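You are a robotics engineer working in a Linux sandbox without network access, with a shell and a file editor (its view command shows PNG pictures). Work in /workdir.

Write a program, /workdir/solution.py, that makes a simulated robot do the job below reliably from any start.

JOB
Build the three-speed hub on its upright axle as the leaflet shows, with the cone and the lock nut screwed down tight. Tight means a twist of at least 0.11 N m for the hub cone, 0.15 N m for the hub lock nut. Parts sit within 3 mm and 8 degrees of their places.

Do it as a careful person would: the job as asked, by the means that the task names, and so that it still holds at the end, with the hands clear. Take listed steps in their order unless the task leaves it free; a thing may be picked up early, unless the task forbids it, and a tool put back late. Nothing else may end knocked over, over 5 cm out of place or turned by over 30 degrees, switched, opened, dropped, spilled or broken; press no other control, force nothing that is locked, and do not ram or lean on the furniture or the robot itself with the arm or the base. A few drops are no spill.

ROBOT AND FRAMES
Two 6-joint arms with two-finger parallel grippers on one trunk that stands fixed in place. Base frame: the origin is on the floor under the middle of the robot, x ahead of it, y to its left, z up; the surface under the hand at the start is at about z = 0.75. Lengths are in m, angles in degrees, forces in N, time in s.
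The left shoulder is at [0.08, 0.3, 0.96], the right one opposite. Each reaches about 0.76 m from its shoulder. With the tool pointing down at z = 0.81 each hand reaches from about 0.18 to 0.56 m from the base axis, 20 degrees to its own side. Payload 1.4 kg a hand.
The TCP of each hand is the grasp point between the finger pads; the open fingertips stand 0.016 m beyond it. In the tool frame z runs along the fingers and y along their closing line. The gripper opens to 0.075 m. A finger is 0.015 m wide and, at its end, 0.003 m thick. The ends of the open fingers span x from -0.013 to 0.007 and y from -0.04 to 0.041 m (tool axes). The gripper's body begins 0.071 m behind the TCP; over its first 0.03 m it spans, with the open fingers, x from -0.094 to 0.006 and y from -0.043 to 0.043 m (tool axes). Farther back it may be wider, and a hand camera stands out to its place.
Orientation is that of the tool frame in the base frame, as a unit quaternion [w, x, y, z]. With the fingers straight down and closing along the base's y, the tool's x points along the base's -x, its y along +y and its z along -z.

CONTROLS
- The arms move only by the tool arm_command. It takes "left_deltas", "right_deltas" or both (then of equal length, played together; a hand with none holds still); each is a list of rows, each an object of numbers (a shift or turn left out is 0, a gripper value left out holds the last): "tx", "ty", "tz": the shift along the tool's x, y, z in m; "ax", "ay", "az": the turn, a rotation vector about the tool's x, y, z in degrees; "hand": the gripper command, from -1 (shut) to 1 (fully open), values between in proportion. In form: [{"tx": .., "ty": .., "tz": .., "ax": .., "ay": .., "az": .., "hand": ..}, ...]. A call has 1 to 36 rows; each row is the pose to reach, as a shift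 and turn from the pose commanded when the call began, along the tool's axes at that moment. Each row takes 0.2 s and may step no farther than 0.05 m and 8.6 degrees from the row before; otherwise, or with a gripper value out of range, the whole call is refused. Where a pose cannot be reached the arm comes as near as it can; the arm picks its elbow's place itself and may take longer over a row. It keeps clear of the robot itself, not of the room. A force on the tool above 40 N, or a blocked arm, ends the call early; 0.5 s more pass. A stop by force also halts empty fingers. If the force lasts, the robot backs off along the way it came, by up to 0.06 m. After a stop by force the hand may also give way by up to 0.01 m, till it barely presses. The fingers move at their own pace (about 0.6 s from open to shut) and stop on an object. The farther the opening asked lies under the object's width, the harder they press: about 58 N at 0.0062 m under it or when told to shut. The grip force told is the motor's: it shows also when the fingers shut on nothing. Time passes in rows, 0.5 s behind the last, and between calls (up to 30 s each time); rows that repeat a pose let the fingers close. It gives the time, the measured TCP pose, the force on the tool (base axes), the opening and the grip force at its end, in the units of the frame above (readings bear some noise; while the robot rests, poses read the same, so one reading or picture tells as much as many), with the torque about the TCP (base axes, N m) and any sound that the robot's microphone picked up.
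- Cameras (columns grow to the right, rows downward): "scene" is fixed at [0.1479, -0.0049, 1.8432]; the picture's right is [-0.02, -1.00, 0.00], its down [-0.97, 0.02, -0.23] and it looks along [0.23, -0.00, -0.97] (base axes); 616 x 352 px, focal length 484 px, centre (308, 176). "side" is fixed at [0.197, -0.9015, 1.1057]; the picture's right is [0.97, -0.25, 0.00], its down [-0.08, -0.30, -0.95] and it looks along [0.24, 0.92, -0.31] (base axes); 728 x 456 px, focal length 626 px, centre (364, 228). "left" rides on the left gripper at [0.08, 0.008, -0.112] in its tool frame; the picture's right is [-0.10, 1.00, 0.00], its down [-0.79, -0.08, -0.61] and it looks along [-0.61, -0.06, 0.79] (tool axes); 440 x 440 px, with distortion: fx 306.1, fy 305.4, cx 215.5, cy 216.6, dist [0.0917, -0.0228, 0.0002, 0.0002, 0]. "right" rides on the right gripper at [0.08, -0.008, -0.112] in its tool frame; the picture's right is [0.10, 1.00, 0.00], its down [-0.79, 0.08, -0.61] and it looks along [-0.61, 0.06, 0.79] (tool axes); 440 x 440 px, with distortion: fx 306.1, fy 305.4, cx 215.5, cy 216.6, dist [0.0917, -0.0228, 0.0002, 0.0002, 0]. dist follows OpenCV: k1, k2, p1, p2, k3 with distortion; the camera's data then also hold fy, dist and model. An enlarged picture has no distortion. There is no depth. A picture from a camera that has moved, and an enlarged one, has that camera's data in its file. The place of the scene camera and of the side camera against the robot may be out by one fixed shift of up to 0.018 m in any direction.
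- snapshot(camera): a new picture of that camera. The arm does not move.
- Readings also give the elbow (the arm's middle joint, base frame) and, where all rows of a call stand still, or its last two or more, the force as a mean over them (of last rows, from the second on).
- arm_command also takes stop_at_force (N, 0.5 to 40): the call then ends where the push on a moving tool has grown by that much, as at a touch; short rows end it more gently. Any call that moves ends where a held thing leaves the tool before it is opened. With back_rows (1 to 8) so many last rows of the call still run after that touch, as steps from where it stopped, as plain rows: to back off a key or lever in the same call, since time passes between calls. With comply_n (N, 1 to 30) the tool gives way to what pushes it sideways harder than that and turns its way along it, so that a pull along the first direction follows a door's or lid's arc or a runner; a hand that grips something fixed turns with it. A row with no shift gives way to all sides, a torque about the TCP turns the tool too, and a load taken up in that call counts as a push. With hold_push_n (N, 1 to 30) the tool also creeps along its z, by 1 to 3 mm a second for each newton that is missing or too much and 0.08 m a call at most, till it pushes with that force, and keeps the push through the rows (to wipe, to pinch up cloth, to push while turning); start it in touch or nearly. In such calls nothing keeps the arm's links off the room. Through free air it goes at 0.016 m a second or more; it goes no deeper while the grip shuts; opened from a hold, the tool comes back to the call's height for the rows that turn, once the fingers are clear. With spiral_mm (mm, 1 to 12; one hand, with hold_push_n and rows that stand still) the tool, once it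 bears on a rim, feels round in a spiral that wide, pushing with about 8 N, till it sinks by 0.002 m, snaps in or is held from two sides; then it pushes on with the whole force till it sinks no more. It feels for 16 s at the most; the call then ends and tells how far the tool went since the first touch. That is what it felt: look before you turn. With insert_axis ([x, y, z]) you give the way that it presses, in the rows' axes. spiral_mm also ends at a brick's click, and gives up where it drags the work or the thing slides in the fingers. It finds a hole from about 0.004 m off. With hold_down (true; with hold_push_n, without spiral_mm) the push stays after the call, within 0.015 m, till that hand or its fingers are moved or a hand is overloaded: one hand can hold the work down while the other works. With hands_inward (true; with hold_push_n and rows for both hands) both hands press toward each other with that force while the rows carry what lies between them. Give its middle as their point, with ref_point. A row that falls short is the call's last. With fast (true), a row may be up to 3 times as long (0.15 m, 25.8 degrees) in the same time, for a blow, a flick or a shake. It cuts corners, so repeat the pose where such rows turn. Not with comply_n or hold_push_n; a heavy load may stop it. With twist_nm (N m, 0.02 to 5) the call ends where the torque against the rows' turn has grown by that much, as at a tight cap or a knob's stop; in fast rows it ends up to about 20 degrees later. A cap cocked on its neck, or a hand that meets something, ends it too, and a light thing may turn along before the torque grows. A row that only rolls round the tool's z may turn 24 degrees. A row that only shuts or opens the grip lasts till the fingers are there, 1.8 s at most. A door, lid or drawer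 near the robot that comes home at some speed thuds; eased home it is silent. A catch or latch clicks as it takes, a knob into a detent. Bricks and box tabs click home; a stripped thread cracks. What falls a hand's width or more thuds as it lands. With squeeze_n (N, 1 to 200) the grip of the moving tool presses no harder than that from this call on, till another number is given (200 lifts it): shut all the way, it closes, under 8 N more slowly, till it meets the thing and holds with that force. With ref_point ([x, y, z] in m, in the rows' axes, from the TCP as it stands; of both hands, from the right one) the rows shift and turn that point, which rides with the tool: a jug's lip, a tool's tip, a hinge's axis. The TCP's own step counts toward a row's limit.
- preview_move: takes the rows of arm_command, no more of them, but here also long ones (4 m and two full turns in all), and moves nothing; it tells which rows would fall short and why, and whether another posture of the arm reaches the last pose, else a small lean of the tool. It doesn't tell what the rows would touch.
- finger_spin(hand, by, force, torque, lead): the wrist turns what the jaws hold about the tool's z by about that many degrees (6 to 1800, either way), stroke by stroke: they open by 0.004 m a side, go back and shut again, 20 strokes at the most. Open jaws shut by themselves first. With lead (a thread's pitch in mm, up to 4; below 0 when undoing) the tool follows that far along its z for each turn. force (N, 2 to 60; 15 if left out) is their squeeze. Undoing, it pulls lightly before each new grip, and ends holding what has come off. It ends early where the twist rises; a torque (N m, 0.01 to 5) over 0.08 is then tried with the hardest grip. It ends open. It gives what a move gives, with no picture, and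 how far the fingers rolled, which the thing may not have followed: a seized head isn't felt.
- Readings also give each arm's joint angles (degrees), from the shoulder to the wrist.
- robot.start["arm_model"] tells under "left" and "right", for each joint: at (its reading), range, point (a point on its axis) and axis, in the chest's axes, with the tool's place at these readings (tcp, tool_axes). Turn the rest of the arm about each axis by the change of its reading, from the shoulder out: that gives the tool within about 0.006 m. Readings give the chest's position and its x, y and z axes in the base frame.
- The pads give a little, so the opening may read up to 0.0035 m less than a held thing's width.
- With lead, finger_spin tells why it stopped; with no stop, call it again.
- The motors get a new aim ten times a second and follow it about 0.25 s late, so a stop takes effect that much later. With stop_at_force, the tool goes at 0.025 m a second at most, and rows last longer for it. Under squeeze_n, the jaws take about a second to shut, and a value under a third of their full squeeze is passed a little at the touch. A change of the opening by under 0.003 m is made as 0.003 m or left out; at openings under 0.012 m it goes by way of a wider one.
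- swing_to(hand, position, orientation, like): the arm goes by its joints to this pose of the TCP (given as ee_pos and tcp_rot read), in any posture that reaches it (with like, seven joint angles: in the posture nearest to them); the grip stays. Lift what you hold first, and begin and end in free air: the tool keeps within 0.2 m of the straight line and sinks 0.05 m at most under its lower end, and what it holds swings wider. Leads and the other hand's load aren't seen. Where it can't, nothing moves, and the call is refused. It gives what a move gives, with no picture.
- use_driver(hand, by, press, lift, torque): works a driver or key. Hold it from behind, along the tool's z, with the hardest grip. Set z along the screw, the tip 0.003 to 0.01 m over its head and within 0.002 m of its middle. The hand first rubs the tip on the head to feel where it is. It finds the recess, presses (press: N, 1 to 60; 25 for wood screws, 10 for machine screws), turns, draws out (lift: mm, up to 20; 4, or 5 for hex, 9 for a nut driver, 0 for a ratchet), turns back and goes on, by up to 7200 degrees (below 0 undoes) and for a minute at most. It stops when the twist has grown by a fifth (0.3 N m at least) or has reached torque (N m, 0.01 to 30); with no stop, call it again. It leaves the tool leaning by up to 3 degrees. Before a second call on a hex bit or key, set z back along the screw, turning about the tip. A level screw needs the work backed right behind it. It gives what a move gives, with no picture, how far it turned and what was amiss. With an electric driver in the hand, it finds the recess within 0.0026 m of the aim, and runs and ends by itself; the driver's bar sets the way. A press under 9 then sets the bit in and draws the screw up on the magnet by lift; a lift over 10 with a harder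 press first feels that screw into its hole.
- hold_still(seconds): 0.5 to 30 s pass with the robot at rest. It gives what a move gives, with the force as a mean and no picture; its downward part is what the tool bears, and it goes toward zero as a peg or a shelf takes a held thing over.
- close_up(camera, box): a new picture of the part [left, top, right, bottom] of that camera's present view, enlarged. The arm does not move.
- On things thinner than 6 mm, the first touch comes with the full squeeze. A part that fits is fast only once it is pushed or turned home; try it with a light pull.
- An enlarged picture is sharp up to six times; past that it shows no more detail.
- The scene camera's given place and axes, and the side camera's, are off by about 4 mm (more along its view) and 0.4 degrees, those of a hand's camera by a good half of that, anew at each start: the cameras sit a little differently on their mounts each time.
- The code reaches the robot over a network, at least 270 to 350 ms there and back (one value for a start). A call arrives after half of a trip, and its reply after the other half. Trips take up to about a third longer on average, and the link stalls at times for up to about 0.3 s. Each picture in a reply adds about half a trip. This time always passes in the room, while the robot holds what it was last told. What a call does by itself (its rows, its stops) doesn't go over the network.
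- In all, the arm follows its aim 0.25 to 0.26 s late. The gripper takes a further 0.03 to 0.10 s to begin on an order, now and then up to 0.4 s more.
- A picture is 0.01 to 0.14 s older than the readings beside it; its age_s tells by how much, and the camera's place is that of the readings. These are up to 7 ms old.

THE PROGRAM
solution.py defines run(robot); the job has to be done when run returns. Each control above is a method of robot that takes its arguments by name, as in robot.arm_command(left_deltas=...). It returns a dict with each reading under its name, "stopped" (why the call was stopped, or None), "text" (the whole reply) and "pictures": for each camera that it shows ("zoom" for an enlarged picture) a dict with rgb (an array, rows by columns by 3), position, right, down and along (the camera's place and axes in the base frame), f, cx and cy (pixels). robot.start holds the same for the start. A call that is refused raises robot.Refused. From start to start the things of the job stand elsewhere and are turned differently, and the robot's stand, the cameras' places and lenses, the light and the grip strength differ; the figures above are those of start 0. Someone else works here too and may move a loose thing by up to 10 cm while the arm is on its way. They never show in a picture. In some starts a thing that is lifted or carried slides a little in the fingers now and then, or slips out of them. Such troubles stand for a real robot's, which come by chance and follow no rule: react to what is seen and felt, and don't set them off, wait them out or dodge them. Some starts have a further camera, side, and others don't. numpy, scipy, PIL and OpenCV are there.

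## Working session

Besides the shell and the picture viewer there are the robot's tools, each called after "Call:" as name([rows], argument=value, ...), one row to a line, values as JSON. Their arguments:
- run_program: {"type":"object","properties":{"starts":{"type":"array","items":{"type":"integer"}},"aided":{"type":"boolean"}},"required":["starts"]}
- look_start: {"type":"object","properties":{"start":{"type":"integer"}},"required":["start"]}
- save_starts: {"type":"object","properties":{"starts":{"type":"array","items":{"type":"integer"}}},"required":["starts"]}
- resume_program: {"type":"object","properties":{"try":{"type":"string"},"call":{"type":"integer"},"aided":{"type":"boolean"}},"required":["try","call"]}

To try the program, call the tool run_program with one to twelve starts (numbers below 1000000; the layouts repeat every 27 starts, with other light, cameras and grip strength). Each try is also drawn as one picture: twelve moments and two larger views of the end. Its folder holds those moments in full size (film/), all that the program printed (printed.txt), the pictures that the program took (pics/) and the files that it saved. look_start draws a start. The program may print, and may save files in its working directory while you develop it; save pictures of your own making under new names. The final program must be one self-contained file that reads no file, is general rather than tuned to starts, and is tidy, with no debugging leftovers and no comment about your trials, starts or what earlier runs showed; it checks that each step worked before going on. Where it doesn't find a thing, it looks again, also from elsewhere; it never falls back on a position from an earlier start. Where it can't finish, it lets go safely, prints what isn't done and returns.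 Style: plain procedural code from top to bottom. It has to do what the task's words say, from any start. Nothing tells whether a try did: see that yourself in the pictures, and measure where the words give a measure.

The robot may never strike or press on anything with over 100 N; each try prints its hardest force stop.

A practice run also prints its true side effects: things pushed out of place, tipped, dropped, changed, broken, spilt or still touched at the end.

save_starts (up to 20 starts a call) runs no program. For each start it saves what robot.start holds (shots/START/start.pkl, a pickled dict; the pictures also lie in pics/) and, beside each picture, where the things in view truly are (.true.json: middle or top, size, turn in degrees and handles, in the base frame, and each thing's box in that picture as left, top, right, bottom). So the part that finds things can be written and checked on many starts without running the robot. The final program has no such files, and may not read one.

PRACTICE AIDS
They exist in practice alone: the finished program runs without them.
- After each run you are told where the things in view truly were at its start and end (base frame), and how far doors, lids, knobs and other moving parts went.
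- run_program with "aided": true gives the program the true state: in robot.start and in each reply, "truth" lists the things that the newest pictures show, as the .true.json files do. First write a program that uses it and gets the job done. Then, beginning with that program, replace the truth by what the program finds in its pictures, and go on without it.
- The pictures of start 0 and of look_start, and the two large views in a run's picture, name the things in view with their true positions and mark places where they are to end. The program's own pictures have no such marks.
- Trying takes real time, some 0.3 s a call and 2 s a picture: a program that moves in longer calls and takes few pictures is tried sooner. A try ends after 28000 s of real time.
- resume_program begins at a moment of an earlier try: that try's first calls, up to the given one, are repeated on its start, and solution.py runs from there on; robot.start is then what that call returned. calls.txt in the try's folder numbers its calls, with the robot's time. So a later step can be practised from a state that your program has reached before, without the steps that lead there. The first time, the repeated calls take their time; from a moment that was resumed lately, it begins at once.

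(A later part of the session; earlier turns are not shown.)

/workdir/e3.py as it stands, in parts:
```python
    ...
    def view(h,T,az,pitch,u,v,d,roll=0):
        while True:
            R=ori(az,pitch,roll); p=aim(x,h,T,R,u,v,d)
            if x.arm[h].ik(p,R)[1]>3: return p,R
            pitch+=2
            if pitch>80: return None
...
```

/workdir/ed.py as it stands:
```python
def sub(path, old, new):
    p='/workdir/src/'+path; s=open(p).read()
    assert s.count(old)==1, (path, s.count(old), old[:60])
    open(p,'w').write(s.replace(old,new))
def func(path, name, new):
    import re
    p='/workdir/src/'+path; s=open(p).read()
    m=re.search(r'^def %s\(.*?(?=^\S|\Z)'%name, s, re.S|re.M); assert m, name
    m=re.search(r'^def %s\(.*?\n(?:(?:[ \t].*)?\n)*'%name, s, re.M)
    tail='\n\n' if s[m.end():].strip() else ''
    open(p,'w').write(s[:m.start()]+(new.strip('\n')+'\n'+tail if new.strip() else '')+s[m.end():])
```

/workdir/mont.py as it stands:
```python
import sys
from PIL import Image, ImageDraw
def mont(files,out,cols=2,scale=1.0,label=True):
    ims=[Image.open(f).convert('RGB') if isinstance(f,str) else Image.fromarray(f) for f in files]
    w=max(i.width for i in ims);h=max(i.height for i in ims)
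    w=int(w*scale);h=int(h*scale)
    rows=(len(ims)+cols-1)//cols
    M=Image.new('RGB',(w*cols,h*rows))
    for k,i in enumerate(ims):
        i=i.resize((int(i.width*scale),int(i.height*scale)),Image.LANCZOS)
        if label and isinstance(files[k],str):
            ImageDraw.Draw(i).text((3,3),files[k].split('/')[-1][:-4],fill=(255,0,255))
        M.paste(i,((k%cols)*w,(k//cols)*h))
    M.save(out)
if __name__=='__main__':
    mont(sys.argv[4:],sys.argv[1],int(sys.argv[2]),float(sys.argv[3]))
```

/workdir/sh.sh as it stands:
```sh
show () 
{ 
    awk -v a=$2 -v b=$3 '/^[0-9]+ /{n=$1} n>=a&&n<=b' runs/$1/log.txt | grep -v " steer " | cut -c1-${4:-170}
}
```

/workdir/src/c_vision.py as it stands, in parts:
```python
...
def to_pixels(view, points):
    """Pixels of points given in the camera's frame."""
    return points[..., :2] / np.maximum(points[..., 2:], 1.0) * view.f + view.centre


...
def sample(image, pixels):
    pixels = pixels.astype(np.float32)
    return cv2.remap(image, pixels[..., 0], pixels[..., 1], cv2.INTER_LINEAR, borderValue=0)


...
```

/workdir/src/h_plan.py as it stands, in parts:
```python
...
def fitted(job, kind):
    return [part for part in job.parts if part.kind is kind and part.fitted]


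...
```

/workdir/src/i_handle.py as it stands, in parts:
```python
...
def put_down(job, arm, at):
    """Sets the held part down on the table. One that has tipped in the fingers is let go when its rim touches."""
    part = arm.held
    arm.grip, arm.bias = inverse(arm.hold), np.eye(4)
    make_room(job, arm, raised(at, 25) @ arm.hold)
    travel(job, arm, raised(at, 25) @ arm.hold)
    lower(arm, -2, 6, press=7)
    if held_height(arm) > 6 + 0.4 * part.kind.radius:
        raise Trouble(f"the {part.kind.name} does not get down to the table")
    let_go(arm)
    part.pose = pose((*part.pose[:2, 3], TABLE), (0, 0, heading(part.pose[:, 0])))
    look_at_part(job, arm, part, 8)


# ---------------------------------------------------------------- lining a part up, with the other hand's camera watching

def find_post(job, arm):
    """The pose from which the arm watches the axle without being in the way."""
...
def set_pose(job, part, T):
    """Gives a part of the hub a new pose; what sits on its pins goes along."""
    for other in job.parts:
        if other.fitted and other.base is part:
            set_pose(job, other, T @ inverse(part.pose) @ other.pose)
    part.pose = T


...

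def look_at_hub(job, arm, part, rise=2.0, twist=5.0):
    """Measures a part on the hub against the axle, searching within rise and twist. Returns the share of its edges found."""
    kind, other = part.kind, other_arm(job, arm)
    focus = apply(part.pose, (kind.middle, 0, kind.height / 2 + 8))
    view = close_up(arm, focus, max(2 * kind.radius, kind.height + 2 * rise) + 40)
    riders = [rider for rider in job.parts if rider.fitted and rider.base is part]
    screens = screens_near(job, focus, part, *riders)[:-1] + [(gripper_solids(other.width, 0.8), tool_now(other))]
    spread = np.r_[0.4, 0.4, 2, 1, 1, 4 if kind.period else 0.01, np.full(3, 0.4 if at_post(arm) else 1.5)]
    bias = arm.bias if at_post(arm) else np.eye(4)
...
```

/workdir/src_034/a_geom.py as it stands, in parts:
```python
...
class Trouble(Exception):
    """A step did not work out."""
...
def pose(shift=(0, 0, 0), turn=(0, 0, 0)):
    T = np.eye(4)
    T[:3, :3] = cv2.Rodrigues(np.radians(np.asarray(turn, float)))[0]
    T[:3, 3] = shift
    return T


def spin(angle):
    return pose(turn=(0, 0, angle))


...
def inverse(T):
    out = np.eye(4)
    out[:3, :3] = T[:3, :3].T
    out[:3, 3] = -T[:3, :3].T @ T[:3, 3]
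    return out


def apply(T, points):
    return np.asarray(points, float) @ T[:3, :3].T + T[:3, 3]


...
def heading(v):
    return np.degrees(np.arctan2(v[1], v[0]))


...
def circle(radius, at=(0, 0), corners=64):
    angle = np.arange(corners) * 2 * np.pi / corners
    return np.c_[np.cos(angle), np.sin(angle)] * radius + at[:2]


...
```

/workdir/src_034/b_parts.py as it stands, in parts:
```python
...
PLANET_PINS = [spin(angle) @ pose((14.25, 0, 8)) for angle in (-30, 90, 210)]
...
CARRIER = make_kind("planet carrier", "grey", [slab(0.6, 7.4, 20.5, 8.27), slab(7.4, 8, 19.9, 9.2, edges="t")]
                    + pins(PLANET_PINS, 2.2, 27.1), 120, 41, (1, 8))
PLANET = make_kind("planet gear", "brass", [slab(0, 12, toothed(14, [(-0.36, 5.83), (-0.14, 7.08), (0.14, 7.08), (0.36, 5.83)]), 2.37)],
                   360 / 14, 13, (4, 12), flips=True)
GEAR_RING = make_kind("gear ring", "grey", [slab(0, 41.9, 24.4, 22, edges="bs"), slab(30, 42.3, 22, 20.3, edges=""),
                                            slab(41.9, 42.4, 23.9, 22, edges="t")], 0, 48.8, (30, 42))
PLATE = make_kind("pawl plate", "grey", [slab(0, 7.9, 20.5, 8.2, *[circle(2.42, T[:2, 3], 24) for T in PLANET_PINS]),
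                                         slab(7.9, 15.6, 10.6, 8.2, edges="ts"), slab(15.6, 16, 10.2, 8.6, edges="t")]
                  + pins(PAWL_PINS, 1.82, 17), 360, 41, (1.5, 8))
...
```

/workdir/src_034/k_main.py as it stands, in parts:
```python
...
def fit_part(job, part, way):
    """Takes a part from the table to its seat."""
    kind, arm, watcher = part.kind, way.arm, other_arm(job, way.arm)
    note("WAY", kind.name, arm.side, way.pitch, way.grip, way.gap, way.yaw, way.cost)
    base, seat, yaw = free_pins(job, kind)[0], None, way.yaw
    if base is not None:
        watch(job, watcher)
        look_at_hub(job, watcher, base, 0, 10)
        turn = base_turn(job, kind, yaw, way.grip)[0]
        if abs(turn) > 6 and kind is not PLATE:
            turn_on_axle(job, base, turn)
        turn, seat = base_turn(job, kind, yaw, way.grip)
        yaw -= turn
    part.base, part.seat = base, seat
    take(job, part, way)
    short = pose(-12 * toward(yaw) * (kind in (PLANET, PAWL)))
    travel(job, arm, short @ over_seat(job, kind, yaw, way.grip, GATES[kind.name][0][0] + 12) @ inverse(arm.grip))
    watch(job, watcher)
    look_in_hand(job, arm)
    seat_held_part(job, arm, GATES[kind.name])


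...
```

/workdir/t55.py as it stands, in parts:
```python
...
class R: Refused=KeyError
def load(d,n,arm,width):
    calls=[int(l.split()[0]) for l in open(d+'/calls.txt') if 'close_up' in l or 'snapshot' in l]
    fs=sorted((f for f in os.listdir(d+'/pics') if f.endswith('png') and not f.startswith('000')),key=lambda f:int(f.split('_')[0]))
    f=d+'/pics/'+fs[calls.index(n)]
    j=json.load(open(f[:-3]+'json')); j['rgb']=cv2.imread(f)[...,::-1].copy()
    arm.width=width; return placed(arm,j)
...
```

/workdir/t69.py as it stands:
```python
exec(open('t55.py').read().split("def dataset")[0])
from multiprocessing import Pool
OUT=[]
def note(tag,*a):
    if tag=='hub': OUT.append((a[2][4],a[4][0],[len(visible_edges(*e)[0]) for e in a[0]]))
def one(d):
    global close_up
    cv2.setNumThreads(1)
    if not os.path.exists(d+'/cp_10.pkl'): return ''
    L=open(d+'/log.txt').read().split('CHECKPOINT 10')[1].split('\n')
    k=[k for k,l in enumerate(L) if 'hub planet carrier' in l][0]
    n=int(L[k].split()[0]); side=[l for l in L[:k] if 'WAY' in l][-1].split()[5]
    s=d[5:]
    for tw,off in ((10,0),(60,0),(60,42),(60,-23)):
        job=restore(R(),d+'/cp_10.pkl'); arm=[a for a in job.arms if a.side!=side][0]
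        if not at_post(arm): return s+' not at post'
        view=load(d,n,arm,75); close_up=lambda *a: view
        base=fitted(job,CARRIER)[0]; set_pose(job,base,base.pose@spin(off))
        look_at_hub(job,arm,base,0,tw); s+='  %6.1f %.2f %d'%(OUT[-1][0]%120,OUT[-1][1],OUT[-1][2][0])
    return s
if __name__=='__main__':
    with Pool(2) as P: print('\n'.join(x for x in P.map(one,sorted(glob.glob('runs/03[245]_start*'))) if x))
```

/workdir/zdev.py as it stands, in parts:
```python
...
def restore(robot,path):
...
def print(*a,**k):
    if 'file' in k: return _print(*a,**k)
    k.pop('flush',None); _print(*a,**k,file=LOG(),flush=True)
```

```bash
cd /workdir; python3 - <<'E'
from ed import *
sub('i_handle.py','''def look_at_hub(job''','''def by_planets(view, T):
    """The carrier's pose T, turned to where the brass tops of its planets show."""
    tops = np.concatenate([apply(pin, np.c_[circle(4.2, corners=16), np.full(16, PLANET.height)]) for pin in PLANET_PINS])
    yellow = cv2.GaussianBlur(view.rgb[..., 1] * np.float32(np.exp(-view.arm.grey[1])) - view.rgb[..., 2], (0, 0), 4)
    poses = [T @ spin(turn) for turn in range(-60, 60)]
    return max(poses, key=lambda S: sample(yellow, to_pixels(view, apply(inverse(view.eye) @ S, tops))[None]).mean())


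def look_at_hub(job''')
sub('i_handle.py','''(0, 0, heading(part.pose[:, 0])))

    def layout(x, start):''','''(0, 0, heading(part.pose[:, 0])))
    if kind is CARRIER and fitted(job, GEAR_RING):
        upright, twist = inverse(bias) @ upright, 0
        set_pose(job, part, upright := bias @ by_planets(view, upright))
        note("planets", heading(upright[:, 0]) % 120)

    def layout(x, start):''')
E
./mk.sh zdev.py x8.py; sed -i "s/    if tag=='hub': OUT/    if tag=='planets': OUT.append(a[0])\n    if tag=='hub': OUT/; s/((10,0),(60,0),(60,42),(60,-23))/((10,0),(10,42))/; s/s+='  %6.1f %.2f %d'%(OUT\[-1\]\[0\]%120/s+='  | %6.1f  %6.1f %.2f %d'%(OUT[-2],OUT[-1][0]%120/" t69.py; python3 t69.py
```

```text
032_start0  |   60.7    64.5 0.59 127  |   60.7    64.5 0.59 127
032_start11  |   73.3    70.3 0.63 136  |   73.3    70.3 0.63 136
032_start13  |   77.3    73.5 0.62 133  |   77.3    73.5 0.62 133
032_start14  |   68.9    69.6 0.63 187  |   68.9    69.6 0.63 187
032_start15  |  101.7   101.5 0.62 154  |  101.7   101.5 0.61 154
032_start16  |   72.4    71.7 0.57 194  |   72.4    71.7 0.57 194
032_start18  |    6.7     6.7 0.61 188  |    6.7     6.7 0.61 188
032_start22  |  105.2   103.4 0.64 185  |  105.2   103.4 0.64 185
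032_start23  |   80.0    75.6 0.64 125  |   80.0    75.6 0.64 123
032_start24  |   68.6    71.3 0.64 138  |   68.6    71.3 0.64 138
032_start25  |   63.0    63.3 0.56 194  |   63.0    63.3 0.56 194
032_start26  |   61.5    64.1 0.66 128  |   61.5    64.1 0.67 128
034_start55  |  115.9   113.0 0.43 126  |  115.9   113.1 0.43 126
034_start56  |   82.2    84.2 0.61 193  |   82.2    84.2 0.61 193
034_start57  |   74.3    76.2 0.55 187  |   74.3    76.1 0.56 187
034_start58  |   85.8    81.8 0.68 131  |   85.8    81.9 0.68 129
034_start59  |   24.8    24.8 0.57 193  |   24.8    24.8 0.57 193
034_start60  |   97.8    99.1 0.62 154  |   97.8    99.1 0.61 154
034_start61  |   82.6    83.7 0.59 201  |   82.6    83.7 0.59 201
034_start63  |   64.7    64.0 0.44 186  |   64.7    64.0 0.44 186
034_start64  |   74.7    76.7 0.55 201  |   74.7    76.7 0.55 201
034_start73  |   65.7    66.6 0.61 187  |   65.7    66.6 0.61 187
034_start75  |   87.7    82.6 0.64 135  |   87.7    82.6 0.64 135
035_start108  |   60.8    65.0 0.56 153  |   60.8    65.0 0.56 153
035_start111  |   74.3    74.3 0.56 171  |   74.3    74.3 0.56 171
035_start116  |   67.4    69.4 0.54 185  |   67.4    69.4 0.54 185
035_start120  |   85.6    81.8 0.54 131  |   85.6    81.8 0.54 131
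035_start123  |   86.9    89.5 0.50 189  |   86.9    89.5 0.50 189
035_start125  |  107.5   105.5 0.60 198  |  107.5   105.5 0.60 198
035_start128  |   70.9    72.8 0.55 201  |   70.9    72.8 0.54 201
035_start130  |  102.1   100.0 0.62 202  |  102.1   100.0 0.62 202
035_start131  |   77.8    73.6 0.69 135  |   77.8    73.6 0.69 135
035_start132  |   67.1    69.7 0.62 138  |   67.1    69.7 0.62 138
035_start133  |   65.1    70.5 0.47 127  |   65.1    70.8 0.49 129
035_start134  |   62.1    66.4 0.58 135  |   62.1    65.2 0.57 135
```

```bash
cd /workdir; python3 - <<'E'
from ed import *
func('i_handle.py','by_planets','''
def turn_by_planets(view, T):
    """How far the carrier has turned from pose T (camera frame), told by where the brass tops of its planets show."""
    tops = np.concatenate([apply(pin, np.c_[circle(4.2, corners=16), np.full(16, PLANET.height)]) for pin in PLANET_PINS])
    yellow = cv2.GaussianBlur(view.rgb[..., 1] * np.float32(np.exp(-view.arm.grey[1])) - view.rgb[..., 2], (0, 0), 4)
    return max(range(-60, 60), key=lambda turn: sample(yellow, to_pixels(view, apply(T @ spin(turn), tops))[None]).mean())
''')
sub('i_handle.py','''        upright, twist = inverse(bias) @ upright, 0
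        set_pose(job, part, upright := bias @ by_planets(view, upright))
''','''        upright, twist = upright @ spin(turn_by_planets(view, inverse(bias @ view.eye) @ upright)), 5
''')
sub('k_main.py','''        if abs(turn) > 6 and kind is not PLATE:
''','''        if abs(turn) > 12 and kind is PLATE:
            raise Trouble("the planet carrier has turned")
        if abs(turn) > 6 and kind is not PLATE:
''')
E
. ./sh.sh; show 035_start130 800 935 190 | grep -v "preview\|identify\|adrift" | head -70
```

```text
803 1223 lower 95.27 [0. -1. 102.4 1.7] [-0.6 -0.1 99.2 -0.3] [-0.5 -0.5 96.4 0.] [-0.6 -0.2 95.7 0.]
803 1223 lower 95.71
808 1230 anchor left stand 0.78 [0.52 1.53 -0.88 0.15 0.09 0.12]
809 1230 hub pawl plate [-0.59 -0.02 91.95 0.66 100.35] [0.35 0.45 -0.23] [0.69 0.78]
810 1230 hub pawl plate [-0.54 -0.12 91.77 0.72 100.49] [0.26 -0.28 -0.29] [0.64 0.81]
CHECKPOINT 11 call 810 t 1230.5
810 1230 WAY blue pawl left 30 90 4.0 -23.33 4.77
811 1230 hub pawl plate [-0.54 0.02 91.98 0.66 100.37] [0.34 0.43 -0.15] [0.69 0.8]
816 1245 hub pawl plate [0.26 0. 91.57 0.25 100.32] [2.08 0.08 -0.64] [0.67 0.74]
822 1254 grip 40.4 12.8 [0.01, 0.03, -0.01]
823 1256 stroke 49.91 [0.01, -0.02, -0.1] [-6.3, -3.3, 0.1] 40.4 [1.69 -0.31 1.27 -0.48 -0.75 -0.41] None
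825 1258 hub pawl plate [-0.11 0.6 91.99 0.25 149.56] [0.47 1.31 -0.31] [0.66 0.6]
833 1273 look left blue pawl 0.9 [0.36 0.36 -1.17 -0.2 0.24 0.24]
837 1278 look left blue pawl 0.89 [-1.02 0.38 0.93 0.06 0.25 -0.01]
838 1280 width 17.2 49.3
840 1282 hand left blue pawl 0.96 [0.55 -0.21 -0.18 0.88 0.26 1.06]
844 1292 anchor right stand 0.83 [0.19 0.99 -0.74 0. 0.01 0.08]
845 1292 hand left blue pawl 0.88 [-0. 0.09 -0.02 0.75 -0.1 1.69]
847 1292 measure [-0.1 0.1 0. -0. 0.2 0.1 1.4 0.4 -0.3 0.4 0.4 -0.6 -0.2 0.4 -0.2 0. -0.3 0.1] [0.84 0.38 0.65 0.86 0.74 0.69]
847 1292 line up [10.25 -3.94 -16.31 -0.56 -0.05 -1.59]
853 1305 measure [0.1 -0.1 0. -0.2 -0.4 -0.9 1.4 0.6 -0. 0.3 0.4 -0.3 -0.2 0.5 0.1 -0.1 -0.2 -0.] [0.81 0.77 0.7 0.85 0.71 0.69]
853 1305 line up [0.01 -0.95 1.24 0.01 0.36 0.92]
856 1309 measure [-0.1 -0. -0. -0.1 0.2 -0.1 1.3 0.6 0.1 0.3 0.5 -0.3 -0.2 0.5 0.1 -0. -0.2 -0.] [0.79 0.76 0.72 0.85 0.78 0.68]
856 1309 line up [0.19 -0.26 -0.61 0.08 -0.29 0.09]
860 1315 lower 104 [0.3 -0.5 111.1 -0.5] [-0.3 0.1 108.1 0.8] [-0.2 -0.3 105. 2.1] [-0.1 -0.3 103.1 0.6]
860 1315 lower 103.14
866 1324 anchor left stand 0.78 [-0.17 0.42 -0.46 0.14 0.08 0.02]
867 1324 hub pawl plate [-0.47 0.27 91.87 0.43 149.38] [-0.04 0.33 -0.45] [0.65 0.78]
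868 1324 hub blue pawl [-13.85 8.13 102.51 5.18 -116.4] [0.01 0.35 -0.09] [0.76 0.78]
869 1324 hub blue pawl [-13.59 8.2 101.81 3.63 -114.56] [-0.06 0.23 -0.32] [0.72 0.84]
869 1324 HUNG blue pawl 2.11
874 1336 hub blue pawl [-13.57 8.04 102.18 5.89 -114.84] [0.05 0.49 0.38] [0.73 0.57]
878 1342 grip 9.6 49.6 [-0.06, -0.05, 0.03]
881 1346 grip 8.8 50.0 [-0.22, -0.15, 0.05]
883 1349 grip 8.8 50.0 [-0.01, -0.01, -0.01]
887 1354 grip 6.8 50.2 [-0.04, -0.02, -0.01]
Trouble: the fingers missed the blue pawl.
895 1369 anchor right stand 0.83 [0.06 0.85 -0.5 -0.05 0.08 0.03]
898 1374 anchor left stand 0.78 [-0.82 0.05 -0.39 0.1 0.1 -0.03]
899 1374 hub pawl plate [0.03 0.06 91.8 0.69 149.26] [0.01 -0.02 -0.26] [0.59 0.82]
900 1374 hub blue pawl [-13.56 7.86 99.33 0.62 -104.02] [-0.02 0.13 -0.37] [0.41 0.84]
901 1374 hub blue pawl [-13.26 7.92 99.94 0.21 -104.95] [0.14 0.19 -0.02] [0.38 0.78]
902 1374 hub blue pawl [-13.37 8.05 99.54 0.46 -99.29] [0.01 0.15 -0.3] [0.29 0.75]
903 1374 hub blue pawl [-13.57 7.86 99.55 0.91 -103.3] [-0.04 0.11 -0.12] [0.39 0.8]
Trouble: the blue pawl is not on the hub.
910 1391 anchor right stand 0.84 [-0.34 1.6 -0.52 -0.04 0.09 0.12]
913 1396 anchor left stand 0.77 [-0.88 -0.26 -0.42 0.1 0.08 -0.04]
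914 1396 hub pawl plate [-0.06 0.14 91.85 0.47 149.04] [0.03 -0.01 -0.41] [0.58 0.81]
915 1396 hub blue pawl [-13.66 7.91 99.71 0.6 -128.54] [-0.11 0.1 -0.39] [0.4 0.83]
916 1396 hub blue pawl [-13.23 7.92 99.97 0.63 -132.29] [0.07 0.29 -0.04] [0.36 0.8]
917 1396 hub blue pawl [-13.23 7.94 99.62 0.98 -130.87] [-0.05 0.2 -0.25] [0.4 0.76]
918 1396 hub blue pawl [-13.68 7.91 99.87 0.69 -128.08] [-0.13 0.17 -0.21] [0.38 0.81]
921 1405 scan left [307. 54. 1000.] 24 [185. -550. 885. 425.] [array([733., -16., 750.])] 1866
926 1413 scan right [311. -155. 999.] 24 [185. -550. 885. 425.] [array([733., -16., 750.])] 205
928 1416 scan right [397. -211. 999.] 12 [185. -550. 885. 425.] [array([733., -16., 750.])] 4
931 1421 scan right [313. -155. 998.] 0 [185. -550. 885. 425.] [array([733., -16., 750.])] 18611
933 1424 scan right [233. -300. 1001.] 0 [185. -550. 885. 425.] [array([733., -16., 750.])] 11204
```

```bash
cd /workdir; cd runs/035_start130; python3 ../../mont.py ../../m.png 4 0.8 n0868_hub.jpg n0869_hub.jpg n0874_hub.jpg n0900_hub.jpg n0901_hub.jpg n0915_hub.jpg n0916_hub.jpg $(ls n*_measure.jpg | tail -1); cd ../..; grep -h "hub blue pawl" runs/03[245]*/log.txt | awk '{gsub(/[][]/,""); print $8, $9}' | awk '{h=int($1+0.5); n[h]++} END{for(k in n) print k, n[k]}' | sort -n; grep -h HUNG runs/03*/log.txt
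```

```text
99 54
100 84
102 2
103 1
1064 1515 HUNG small ball cage 2.08
869 1324 HUNG blue pawl 2.11
```

View /workdir/m.png

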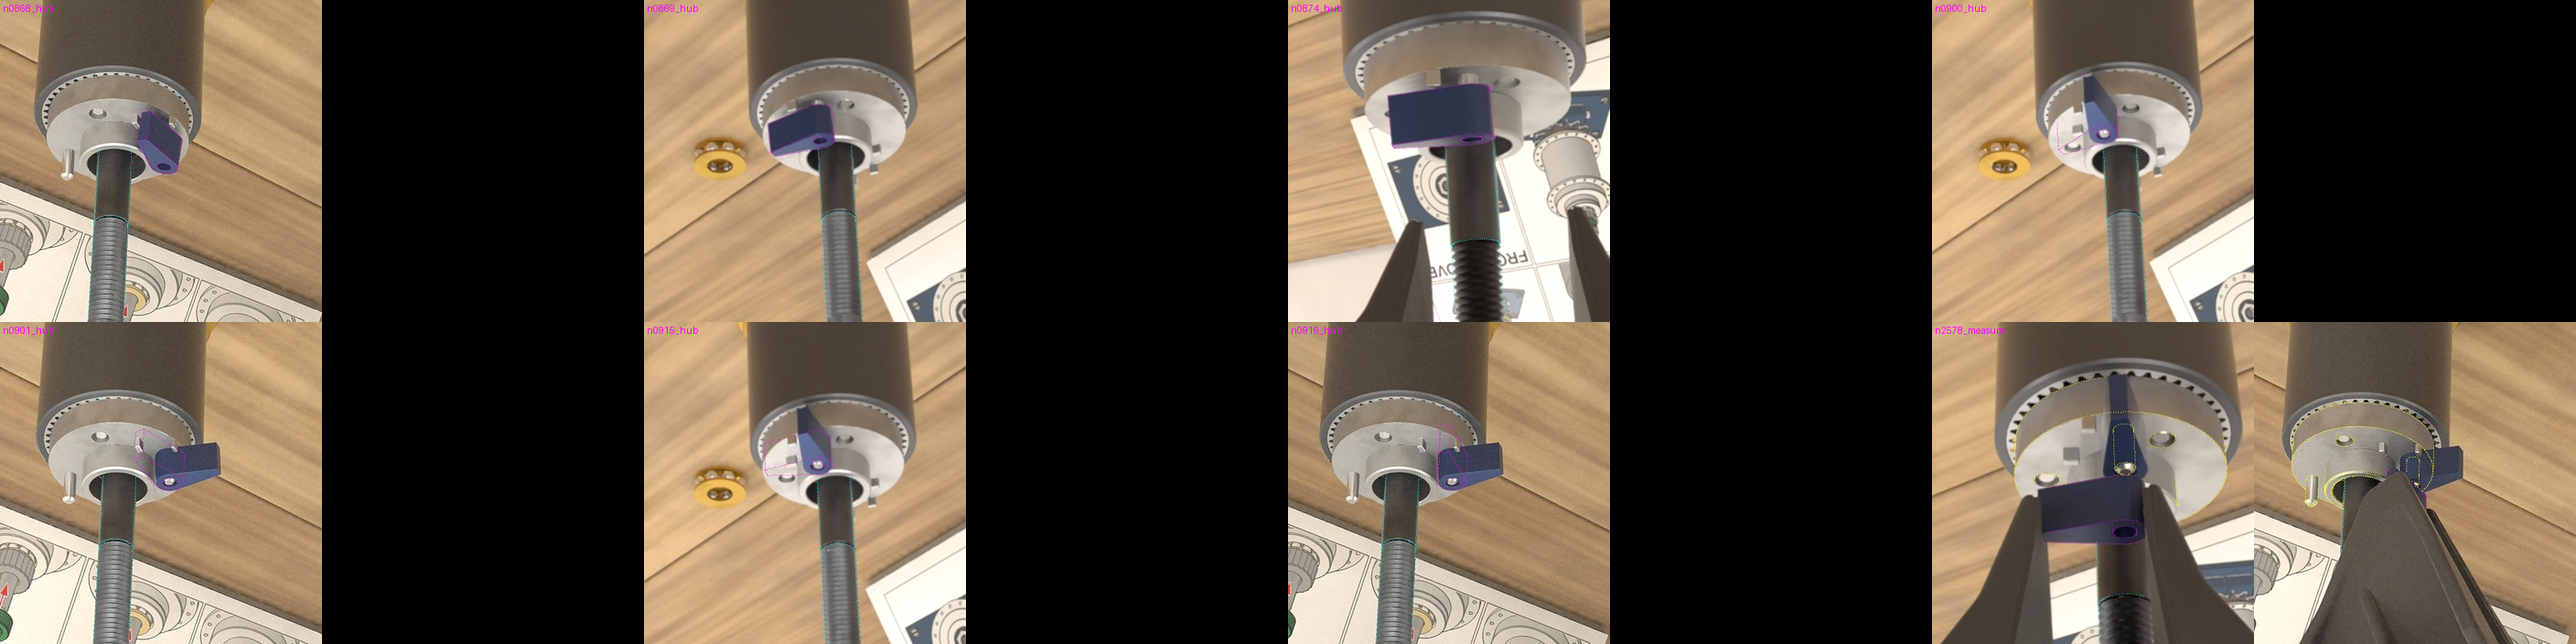

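```bash
cd /workdir; cat > t70.py <<'E'
exec(open('t55.py').read().split("def dataset")[0])
d='runs/035_start130'; ims=[]
job=restore(R(),d+'/cp_11.pkl')
for n,a,box in ((868,1,(130,100,330,300)),(869,0,(110,90,310,290)),(874,1,(80,40,340,300)),(901,1,(130,100,330,300)),(900,0,(110,90,310,290)),(856,0,(110,60,350,300)),(855,1,(80,60,360,340)),(825,1,(80,60,360,340))):
    v=load(d,n,job.arms[a],75); ims.append(cv2.resize(v.rgb[box[1]:box[3],box[0]:box[2]],(400,400),interpolation=cv2.INTER_CUBIC))
cv2.imwrite('m.png',np.vstack([np.hstack(ims[:4]),np.hstack(ims[4:])])[...,::-1])
E
python3 t70.py
```

```text
Traceback (most recent call last):
  File "/workdir/t70.py", line 5, in <module>
    v=load(d,n,job.arms[a],75); ims.append(cv2.resize(v.rgb[box[1]:box[3],box[0]:box[2]],(400,400),interpolation=cv2.INTER_CUBIC))
  File "<string>", line 10, in load
  File "<string>", line 714, in placed
  File "<string>", line 754, in gripper_solids
TypeError: 'tuple' object is not callable
```

View /workdir/m.png

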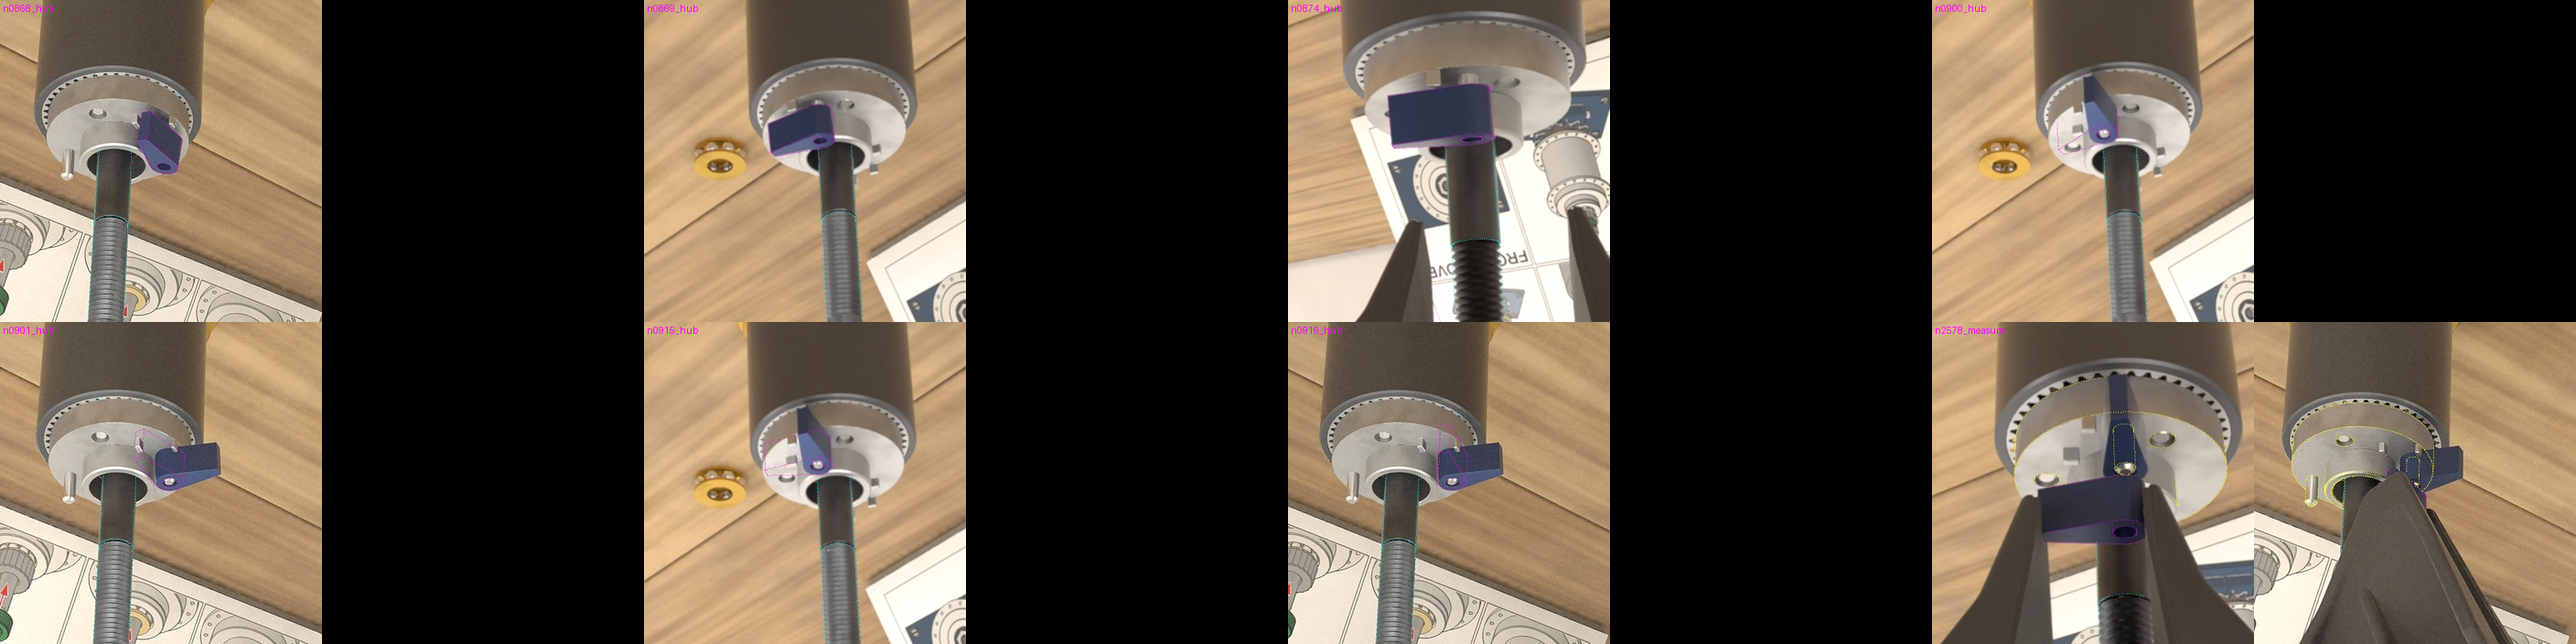

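```bash
cd /workdir; sed -i 's/box/bx/g' t70.py; python3 t70.py
```

```text
(no output)
```

View /workdir/m.png

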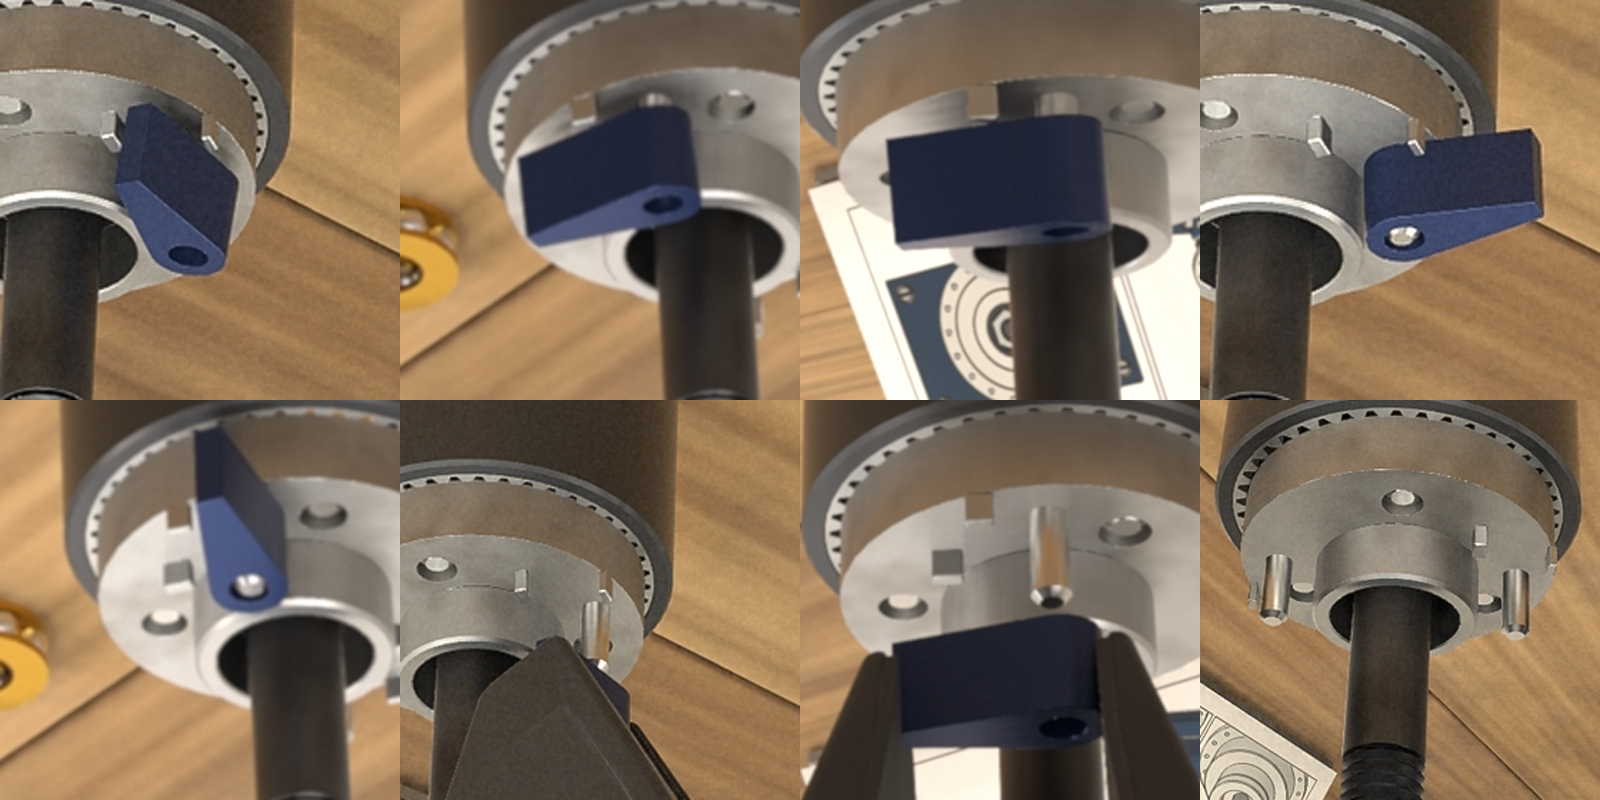

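```bash
cd /workdir; python3 - <<'E'
import glob,re,collections,numpy as np
R=collections.defaultdict(list)
for d in sorted(glob.glob('runs/03[245]_start*')):
    L=open(d+'/log.txt').read().split('\n'); kind=None; last=None
    for l in L:
        if ' WAY ' in l: w=l.split(' WAY ')[1].split(); kind=' '.join(w[:-6]); pitch=w[-5]; grip=w[-4]; h=None; tg=None
        if ' lower ' in l and kind:
            tg=float(l.split()[3]); g=re.findall(r'\[(.*?)\]',l); g=[x.split() for x in g if len(x.split())==4]
            if g: h=float(g[-1][2])
        if 'CHECKPOINT' in l and kind: R[kind].append((pitch,grip,tg,h)); kind=None
for k,v in R.items(): print(k,np.percentile([x[3] for x in v if x[3]],(0,25,50,75,100)).round(1))
print(sorted(R['blue pawl']))
E
sed -n 124,245p src/h_plan.py
```

```text
large ball cage [29.9 55.7 57.  58.2 79. ]
sprocket driver [38.1 41.2 42.4 43.4 56.9]
brass ball ring [37.2 38.5 40.6 42.8 51.6]
red spring [54.8 56.6 57.3 57.6 79.2]
sliding clutch [62.7 63.8 64.1 65.2 76.2]
planet carrier [70.6 71.2 71.8 72.2 78.1]
planet gear [78.8 80.1 81.4 82.9 97.8]
gear ring [49.  49.4 49.7 49.9 86. ]
pawl plate [90.9 92.7 93.9 94.6 97.8]
blue pawl [ 99.9 101.2 102.3 103.4 107.1]
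hub shell [40.8 42.1 42.8 43.  43.2]
small ball cage [123.9 127.2 128.1 129.3 130.2]
hub cone [131.8 132.8 133.1 133.4 134.1]
green spacer [140.4 142.2 142.8 143.6 144.6]
lock nut [151.8 152.8 153.3 153.7 154.4]
[('25', '90', 102.24, 101.7), ('25', '90', 102.27, 102.3), ('25', '90', 102.57, 102.2), ('25', '90', 103.55, 103.0), ('25', '90', 103.85, 103.8), ('25', '90', 104.2, 103.9), ('30', '90', 99.7, 99.9), ('30', '90', 99.7, 100.3), ('30', '90', 99.7, 106.1), ('30', '90', 99.7, 106.4), ('30', '90', 99.7, 107.1), ('30', '90', 100.19, 100.2), ('30', '90', 100.33, 100.3), ('30', '90', 100.52, 100.3), ('30', '90', 100.52, 101.0), ('30', '90', 100.96, 101.0), ('30', '90', 101.1, 101.0), ('30', '90', 101.14, 101.6), ('30', '90', 101.35, 100.6), ('30', '90', 101.57, 100.3), ('30', '90', 101.59, 100.6), ('30', '90', 101.71, 101.4), ('30', '90', 101.85, 101.8), ('30', '90', 101.88, 101.9), ('30', '90', 101.89, 101.2), ('30', '90', 101.9, 101.9), ('30', '90', 102.03, 101.5), ('30', '90', 102.05, 101.7), ('30', '90', 102.17, 100.8), ('30', '90', 102.23, 100.4), ('30', '90', 102.3, 101.3), ('30', '90', 102.34, 102.8), ('30', '90', 102.35, 101.8), ('30', '90', 102.35, 102.8), ('30', '90', 102.45, 102.5), ('30', '90', 102.48, 102.5), ('30', '90', 102.58, 103.2), ('30', '90', 102.6, 102.1), ('30', '90', 102.6, 102.6), ('30', '90', 102.61, 101.7), ('30', '90', 102.64, 100.4), ('30', '90', 102.96, 103.0), ('30', '90', 103.09, 103.1), ('30', '90', 103.19, 103.2), ('30', '90', 103.24, 103.2), ('30', '90', 103.27, 103.3), ('30', '90', 103.33, 103.3), ('30', '90', 103.35, 103.3), ('30', '90', 103.39, 103.8), ('30', '90', 103.4, 103.4), ('30', '90', 103.6, 103.6), ('30', '90', 103.69, 103.7), ('30', '90', 103.79, 103.8), ('30', '90', 104.3, 104.1), ('30', '90', 104.35, 104.3), ('30', '90',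 104.62, 104.4), ('30', '90', 104.72, 104.7), ('30', '90', 105.33, 105.3), ('35', '90', 99.7, 106.5), ('35', '90', 100.86, 100.7), ('35', '90', 101.12, 100.3), ('35', '90', 101.78, 102.2), ('35', '90', 102.28, 102.3), ('40', '90', 99.7, 106.1), ('40', '90', 102.72, 102.7)]
def best_berths(job, arm, kind, pitch):
    """The headings along which the arm can bring a part to its seat, the best watched first, with their costs."""
    watcher, gates = other_arm(job, arm), GATES[kind.name]
    points, solids = off_hub(job, obstacles(job, arm, None, watcher.post)), gripper_solids(kind.width + 2 * FINGER_GAP)
    natural, found = bearing(arm, job.stand[:3, 3]), []
    for yaw in natural + np.arange(-50, 51, 10):
        poses = [over_seat(job, kind, yaw, 90, z) @ hold_of(kind, 90, pitch) for z in (gates[0][0] + 14, max(gates[-1][0] - 5, SEATS[kind.name]))]
        if all(reaches(arm, T) for T in poses) and min(clearance(job, T, solids, points) for T in poses) > 3:
            found.append((abs(abs(yaw - yaw_of(watcher.post)) - 55) / 20 + abs(yaw - natural) / 40 + stretch(arm, poses[0]) / 7, yaw))
    return sorted(found)


def choose_way(job, part, at, berths, gap=FINGER_GAP):
    """The cheapest way to take a part from a pose straight to its seat, or None."""
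    kind, ways = part.kind, []
    lowest, liked = LEANS.get(kind.name, (20, 30))
    for arm in job.arms:
        for pitch in sorted((pitch for pitch in PITCHES if pitch >= lowest), key=lambda pitch: abs(pitch - liked)):
            if (arm.side, pitch) not in berths:
                berths[arm.side, pitch] = best_berths(job, arm, kind, pitch)
            least = abs(pitch - liked) / 8 + extent(arm, at[:3, 3]) / 400 + 0.7 * job.tried.count((arm.side, pitch))
            if not berths[arm.side, pitch] or any(way.cost < least + berths[arm.side, pitch][0][0] for way in ways):
                continue
            grips = [90] if kind is PAWL else kind.grips
            ends = {grip: min((cost + turning_cost(job, kind, yaw, grip), yaw) for cost, yaw in berths[arm.side, pitch]) for grip in grips}
            grips = [grip for grip in grips if ends[grip][0] < np.inf]
            for cost, grip in best_grips(job, arm, part, at, pitch, grips, 6 if kind is PLATE else 1, gap):
                ways.append(SimpleNamespace(cost=least + cost + ends[grip][0], arm=arm, pitch=pitch, grip=grip, gap=gap, lowest=0.0,
                                            yaw=ends[grip][1]))
    return min(ways, key=lambda way: way.cost, default=None)


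def awkward(kind):
    """The cost above which a part is rather moved to a better place first."""
    return 8 if kind.name in PINNED else 6


def free_spots(job, part):
    """Places on the table to put a part down between two grips, the roomiest and nearest to the robot's middle first."""
    points = obstacles(job, job.arms[0], part, pose((0, 0, 3000)))[:, :2]
    spots = [np.array([x, y]) for x in range(300, 481, 20) for y in job.stand[1, 3] + np.arange(-240, 241, 20)]
    rooms = [np.linalg.norm(points - spot, axis=1).min() - part.kind.radius for spot in spots]
    chosen = []
    for _, k in sorted((np.hypot(spot[0] - 380, spot[1]) / 5 - min(room, 70), k) for k, (spot, room) in enumerate(zip(spots, rooms)) if room > 25):
        if tuple(spots[k]) not in job.tried and all(np.linalg.norm(spots[k] - other) > 55 for other in chosen):
            chosen.append(spots[k])
    return chosen[:10]


def picks(job, part, gap, lowest=0.0):
    """The ways in which a hand can take a part from the table, wherever it is to go."""
    for pitch in PITCHES + (-10, -20):
        for arm in job.arms:
            least = (abs(pitch) / 10 if lowest else abs(pitch - 20) / 15) + extent(arm, part.pose[:3, 3]) / 400 + job.tried.count((arm.side, pitch))
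            for cost, grip in best_grips(job, arm, part, part.pose, pitch, part.kind.grips, 2 if part.kind is PAWL else 1, gap, lowest):
                yield SimpleNamespace(cost=least + cost, arm=arm, pitch=pitch, grip=grip, gap=gap, lowest=lowest)


def choose_relay(job, part, berths, gap, limit):
    """A way to put a part down where it can be taken anew for its seat at a cost under the limit, or None."""
    kind, best = part.kind, None
    options = sorted(picks(job, part, gap), key=lambda pick: pick.cost)[:8]
    for spot in free_spots(job, part):
        rated = set()
        for pick in options:
            for turn in (0, 30, -30, 60, -60, 90, -90):
                yaw = round((bearing(pick.arm, spot) + turn - pick.grip) / 15) * 15
                at, key = pose((*spot, TABLE), (0, 0, yaw)) @ pose((-kind.middle, 0, 0)), yaw % 360 if kind is PAWL else 0
                if key not in rated and best_grips(job, pick.arm, part, at, pick.pitch, [pick.grip]):
                    rated.add(key)
                    way = choose_way(job, part, at, berths, FINGER_GAP + 1.5)
                    if way and way.cost < limit:
                        best, limit = SimpleNamespace(**vars(pick), at=at, spot=tuple(spot)), way.cost
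                        if limit < awkward(kind) - 2:
                            return best
    return best


def hemmed_in(job, part):
    """Tells whether a part lies so near the stand that the hub, as it will be when the part is due, keeps the fingers from it."""
    due = ORDER.index(part.kind)
    hub = [SimpleNamespace(kind=kind, pose=raised(job.stand, SEATS[kind.name])) for kind in ORDER[:due]]
    then = SimpleNamespace(**{**vars(job), "parts": hub + [other for other in job.parts if ORDER.index(other.kind) >= due]})
    return over_hub(job, part.pose, 130) and not any(picks(then, part, 2.5))


def choose_rescue(job):
    """A part that has to be moved away from the stand while it still can, and the way to take it; or None."""
    styles = ((0, FINGER_GAP, 0), (1, 2.5, 0), (2, FINGER_GAP, OVER_BASE), (2.5, 2.5, OVER_BASE), (3, 1.5, 0), (5, 1.5, OVER_BASE))
    for part in job.parts:
        if not part.fitted and hemmed_in(job, part):
            if options := [(pick.cost + cost, pick) for cost, gap, lowest in styles for pick in picks(job, part, gap, lowest)]:
                return part, min(options, key=lambda option: option[0])[1]
    return None


def swing_range(job, arm, part, pitch):
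    """The widest run of headings along which the arm can hold a part that sits on the axle, with the other arm parked."""
    points, solids = obstacles(job, arm, part, parking_pose(other_arm(job, arm))), gripper_solids(part.kind.width + 2 * SWING_GAP)
    points = np.r_[off_hub(job, points), apply(job.stand, studs(AXLE[-1:]))]
    natural, ends = bearing(arm, part.pose[:3, 3]), []
    for sense in (-1, 1):
        angle = 0
        while abs(angle) <= 75:
            T = pose(part.pose[:3, 3]) @ hold_of(part.kind, natural + angle, pitch)
            if not reaches(arm, T, 5) or stretch(arm, T) > 17 or clearance(job, T, solids, points) < 4:
                break
            angle += 5 * sense
        ends.append(natural + angle - 5 * sense)
    return ends


def choose_swing(job, part, least=30):
    """The arm, the pitch and the headings for turning a part on the axle."""
    options = [(arm, pitch, *swing_range(job, arm, part, pitch)) for arm in job.arms for pitch in (25, 30, 35, 40, 45)]
    arm, pitch, low, high = max(options, key=lambda option: min(option[3] - option[2], 130) - option[1] / 2)
    if high - low < least:
        raise Trouble(f"no arm can turn the {part.kind.name}")
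    return SimpleNamespace(arm=arm, pitch=pitch, low=low, high=high)
```

```bash
cd /workdir; . ./sh.sh; grep "FOUND\|STAND" runs/035_start132/log.txt | cut -c1-70 | head -22; show 035_start132 100 150 150 | grep -v "identify\|adrift\|FOUND\|scan" | head -40; grep "WAY\|RELAY\|RESCUE" runs/035_start132/log.txt | tail -5
```

```text
68 87 FOUND sprocket driver [428.45 322.98] 42.49 0.61
69 87 FOUND brass ball ring [495. 419.88] -0.0 0.78
70 87 FOUND planet carrier [423.05 64.64] 36.64 0.65
71 87 FOUND red spring [309.86 118.83] 0.0 0.73
72 87 FOUND blue pawl [536.16 65.48] -107.03 0.87
72 87 FOUND pawl plate [596.06 89.77] 91.02 0.6
73 87 FOUND large ball cage [505.43 125.45] 0.0 0.71
74 87 FOUND planet gear [360.61 282.33] 32.16 0.55
80 109 FOUND gear ring [482.81 -285.65] 0.0 0.67
81 109 FOUND hub cone [358.86 -135.84] -0.0 0.55
82 109 FOUND small ball cage [350.9 -17.21] -0.0 0.74
82 109 FOUND blue pawl [369.83 37.23] -91.79 0.71
87 122 FOUND planet gear [566.72 330.1] 17.66 0.65
88 122 FOUND planet gear [591.2 185.35] 1.6 0.66
92 129 FOUND sliding clutch [289.08 358.38] 58.71 0.66
97 140 FOUND hub shell [667.71 -273.47] 0.0 0.6
98 140 FOUND green spacer [503.95 -54.06] -0.0 0.74
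99 140 FOUND lock nut [596.55 -68.43] 57.68 0.63
105 155 MISSING [] 18 STAND [492.79 47.72]
694 1060 FOUND gear ring [502.79 -383.97] 0.0 0.64
105 155 MISSING [] 18 STAND [492.79 47.72]
CHECKPOINT 0 call 105 t 154.8
105 155 RESCUE blue pawl left -10 180 4.0 5.4
108 163 look left blue pawl 0.89 [1.9 -4.79 0.64 -0.1 -0.09 0.33]
115 172 look left blue pawl 0.93 [0.35 -0.67 0.32 0.04 0.2 -2.53]
119 176 look left blue pawl 0.9 [2.79 0.61 -0.43 -0.29 -0.03 0.35]
123 180 look left blue pawl 0.94 [-0.33 0.32 0.17 0.09 0.15 0.11]
Trouble: the fingers can't get round the blue pawl.
125 187 WAY large ball cage left 45 280 4.0 -20.23 3.27
128 196 look left large ball cage 0.59 [1.49 -4.23 -0.51 -0.34 -0.04 -0.]
132 200 look left large ball cage 0.62 [0.32 0.98 0.42 -0.21 -0.16 0.]
133 202 width 24.7 54.7
135 204 hand left large ball cage 0.58 [0.1 -0.83 -0.12 -0.1 -0.07 0.]
139 215 anchor right stand 0.82 [-1.18 0.8 -0.71 -0.03 0.05 0.07]
140 215 hand left large ball cage 0.59 [0.12 -0.02 -0.06 0.11 0.18 -0.]
142 215 measure [0. -0. -0. -0. -0. -0. 0.9 0.5 0.1 -0.2 -0. -0.1] [0.58 0.65 0.63 0.63]
142 215 line up [-0.88 -0.74 -15.65 0.28 -0.07 -0.]
145 221 measure [-0.1 0. 0. 0.1 -0. -0. 1.4 0.6 0.2 0.1 0.2 0.1] [0.58 0.45 0.58 0.76]
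145 221 line up [0.26 -0.32 1.02 0.04 -0.14 0.]
148 225 lower 155.9 [0.5 -0.4 160.7 1.1] [0.2 -0.9 157.3 1.1] [0.5 -0.9 155.7 1.]
150 229 lower 99.3 [0.2 0.9 120.8 1.6] [-0.3 0.1 100. 1.2]
615 927 WAY planet gear left 40 350 4.0 -20.23 4.4
682 1036 WAY gear ring right 40 0 4.0 28.79 2.56
694 1060 WAY gear ring right 45 350 4.0 28.79 3.22
749 1137 WAY pawl plate left 30 260 4.0 -30.23 2.66
806 1225 WAY blue pawl left 30 90 4.0 -20.23 4.61
```

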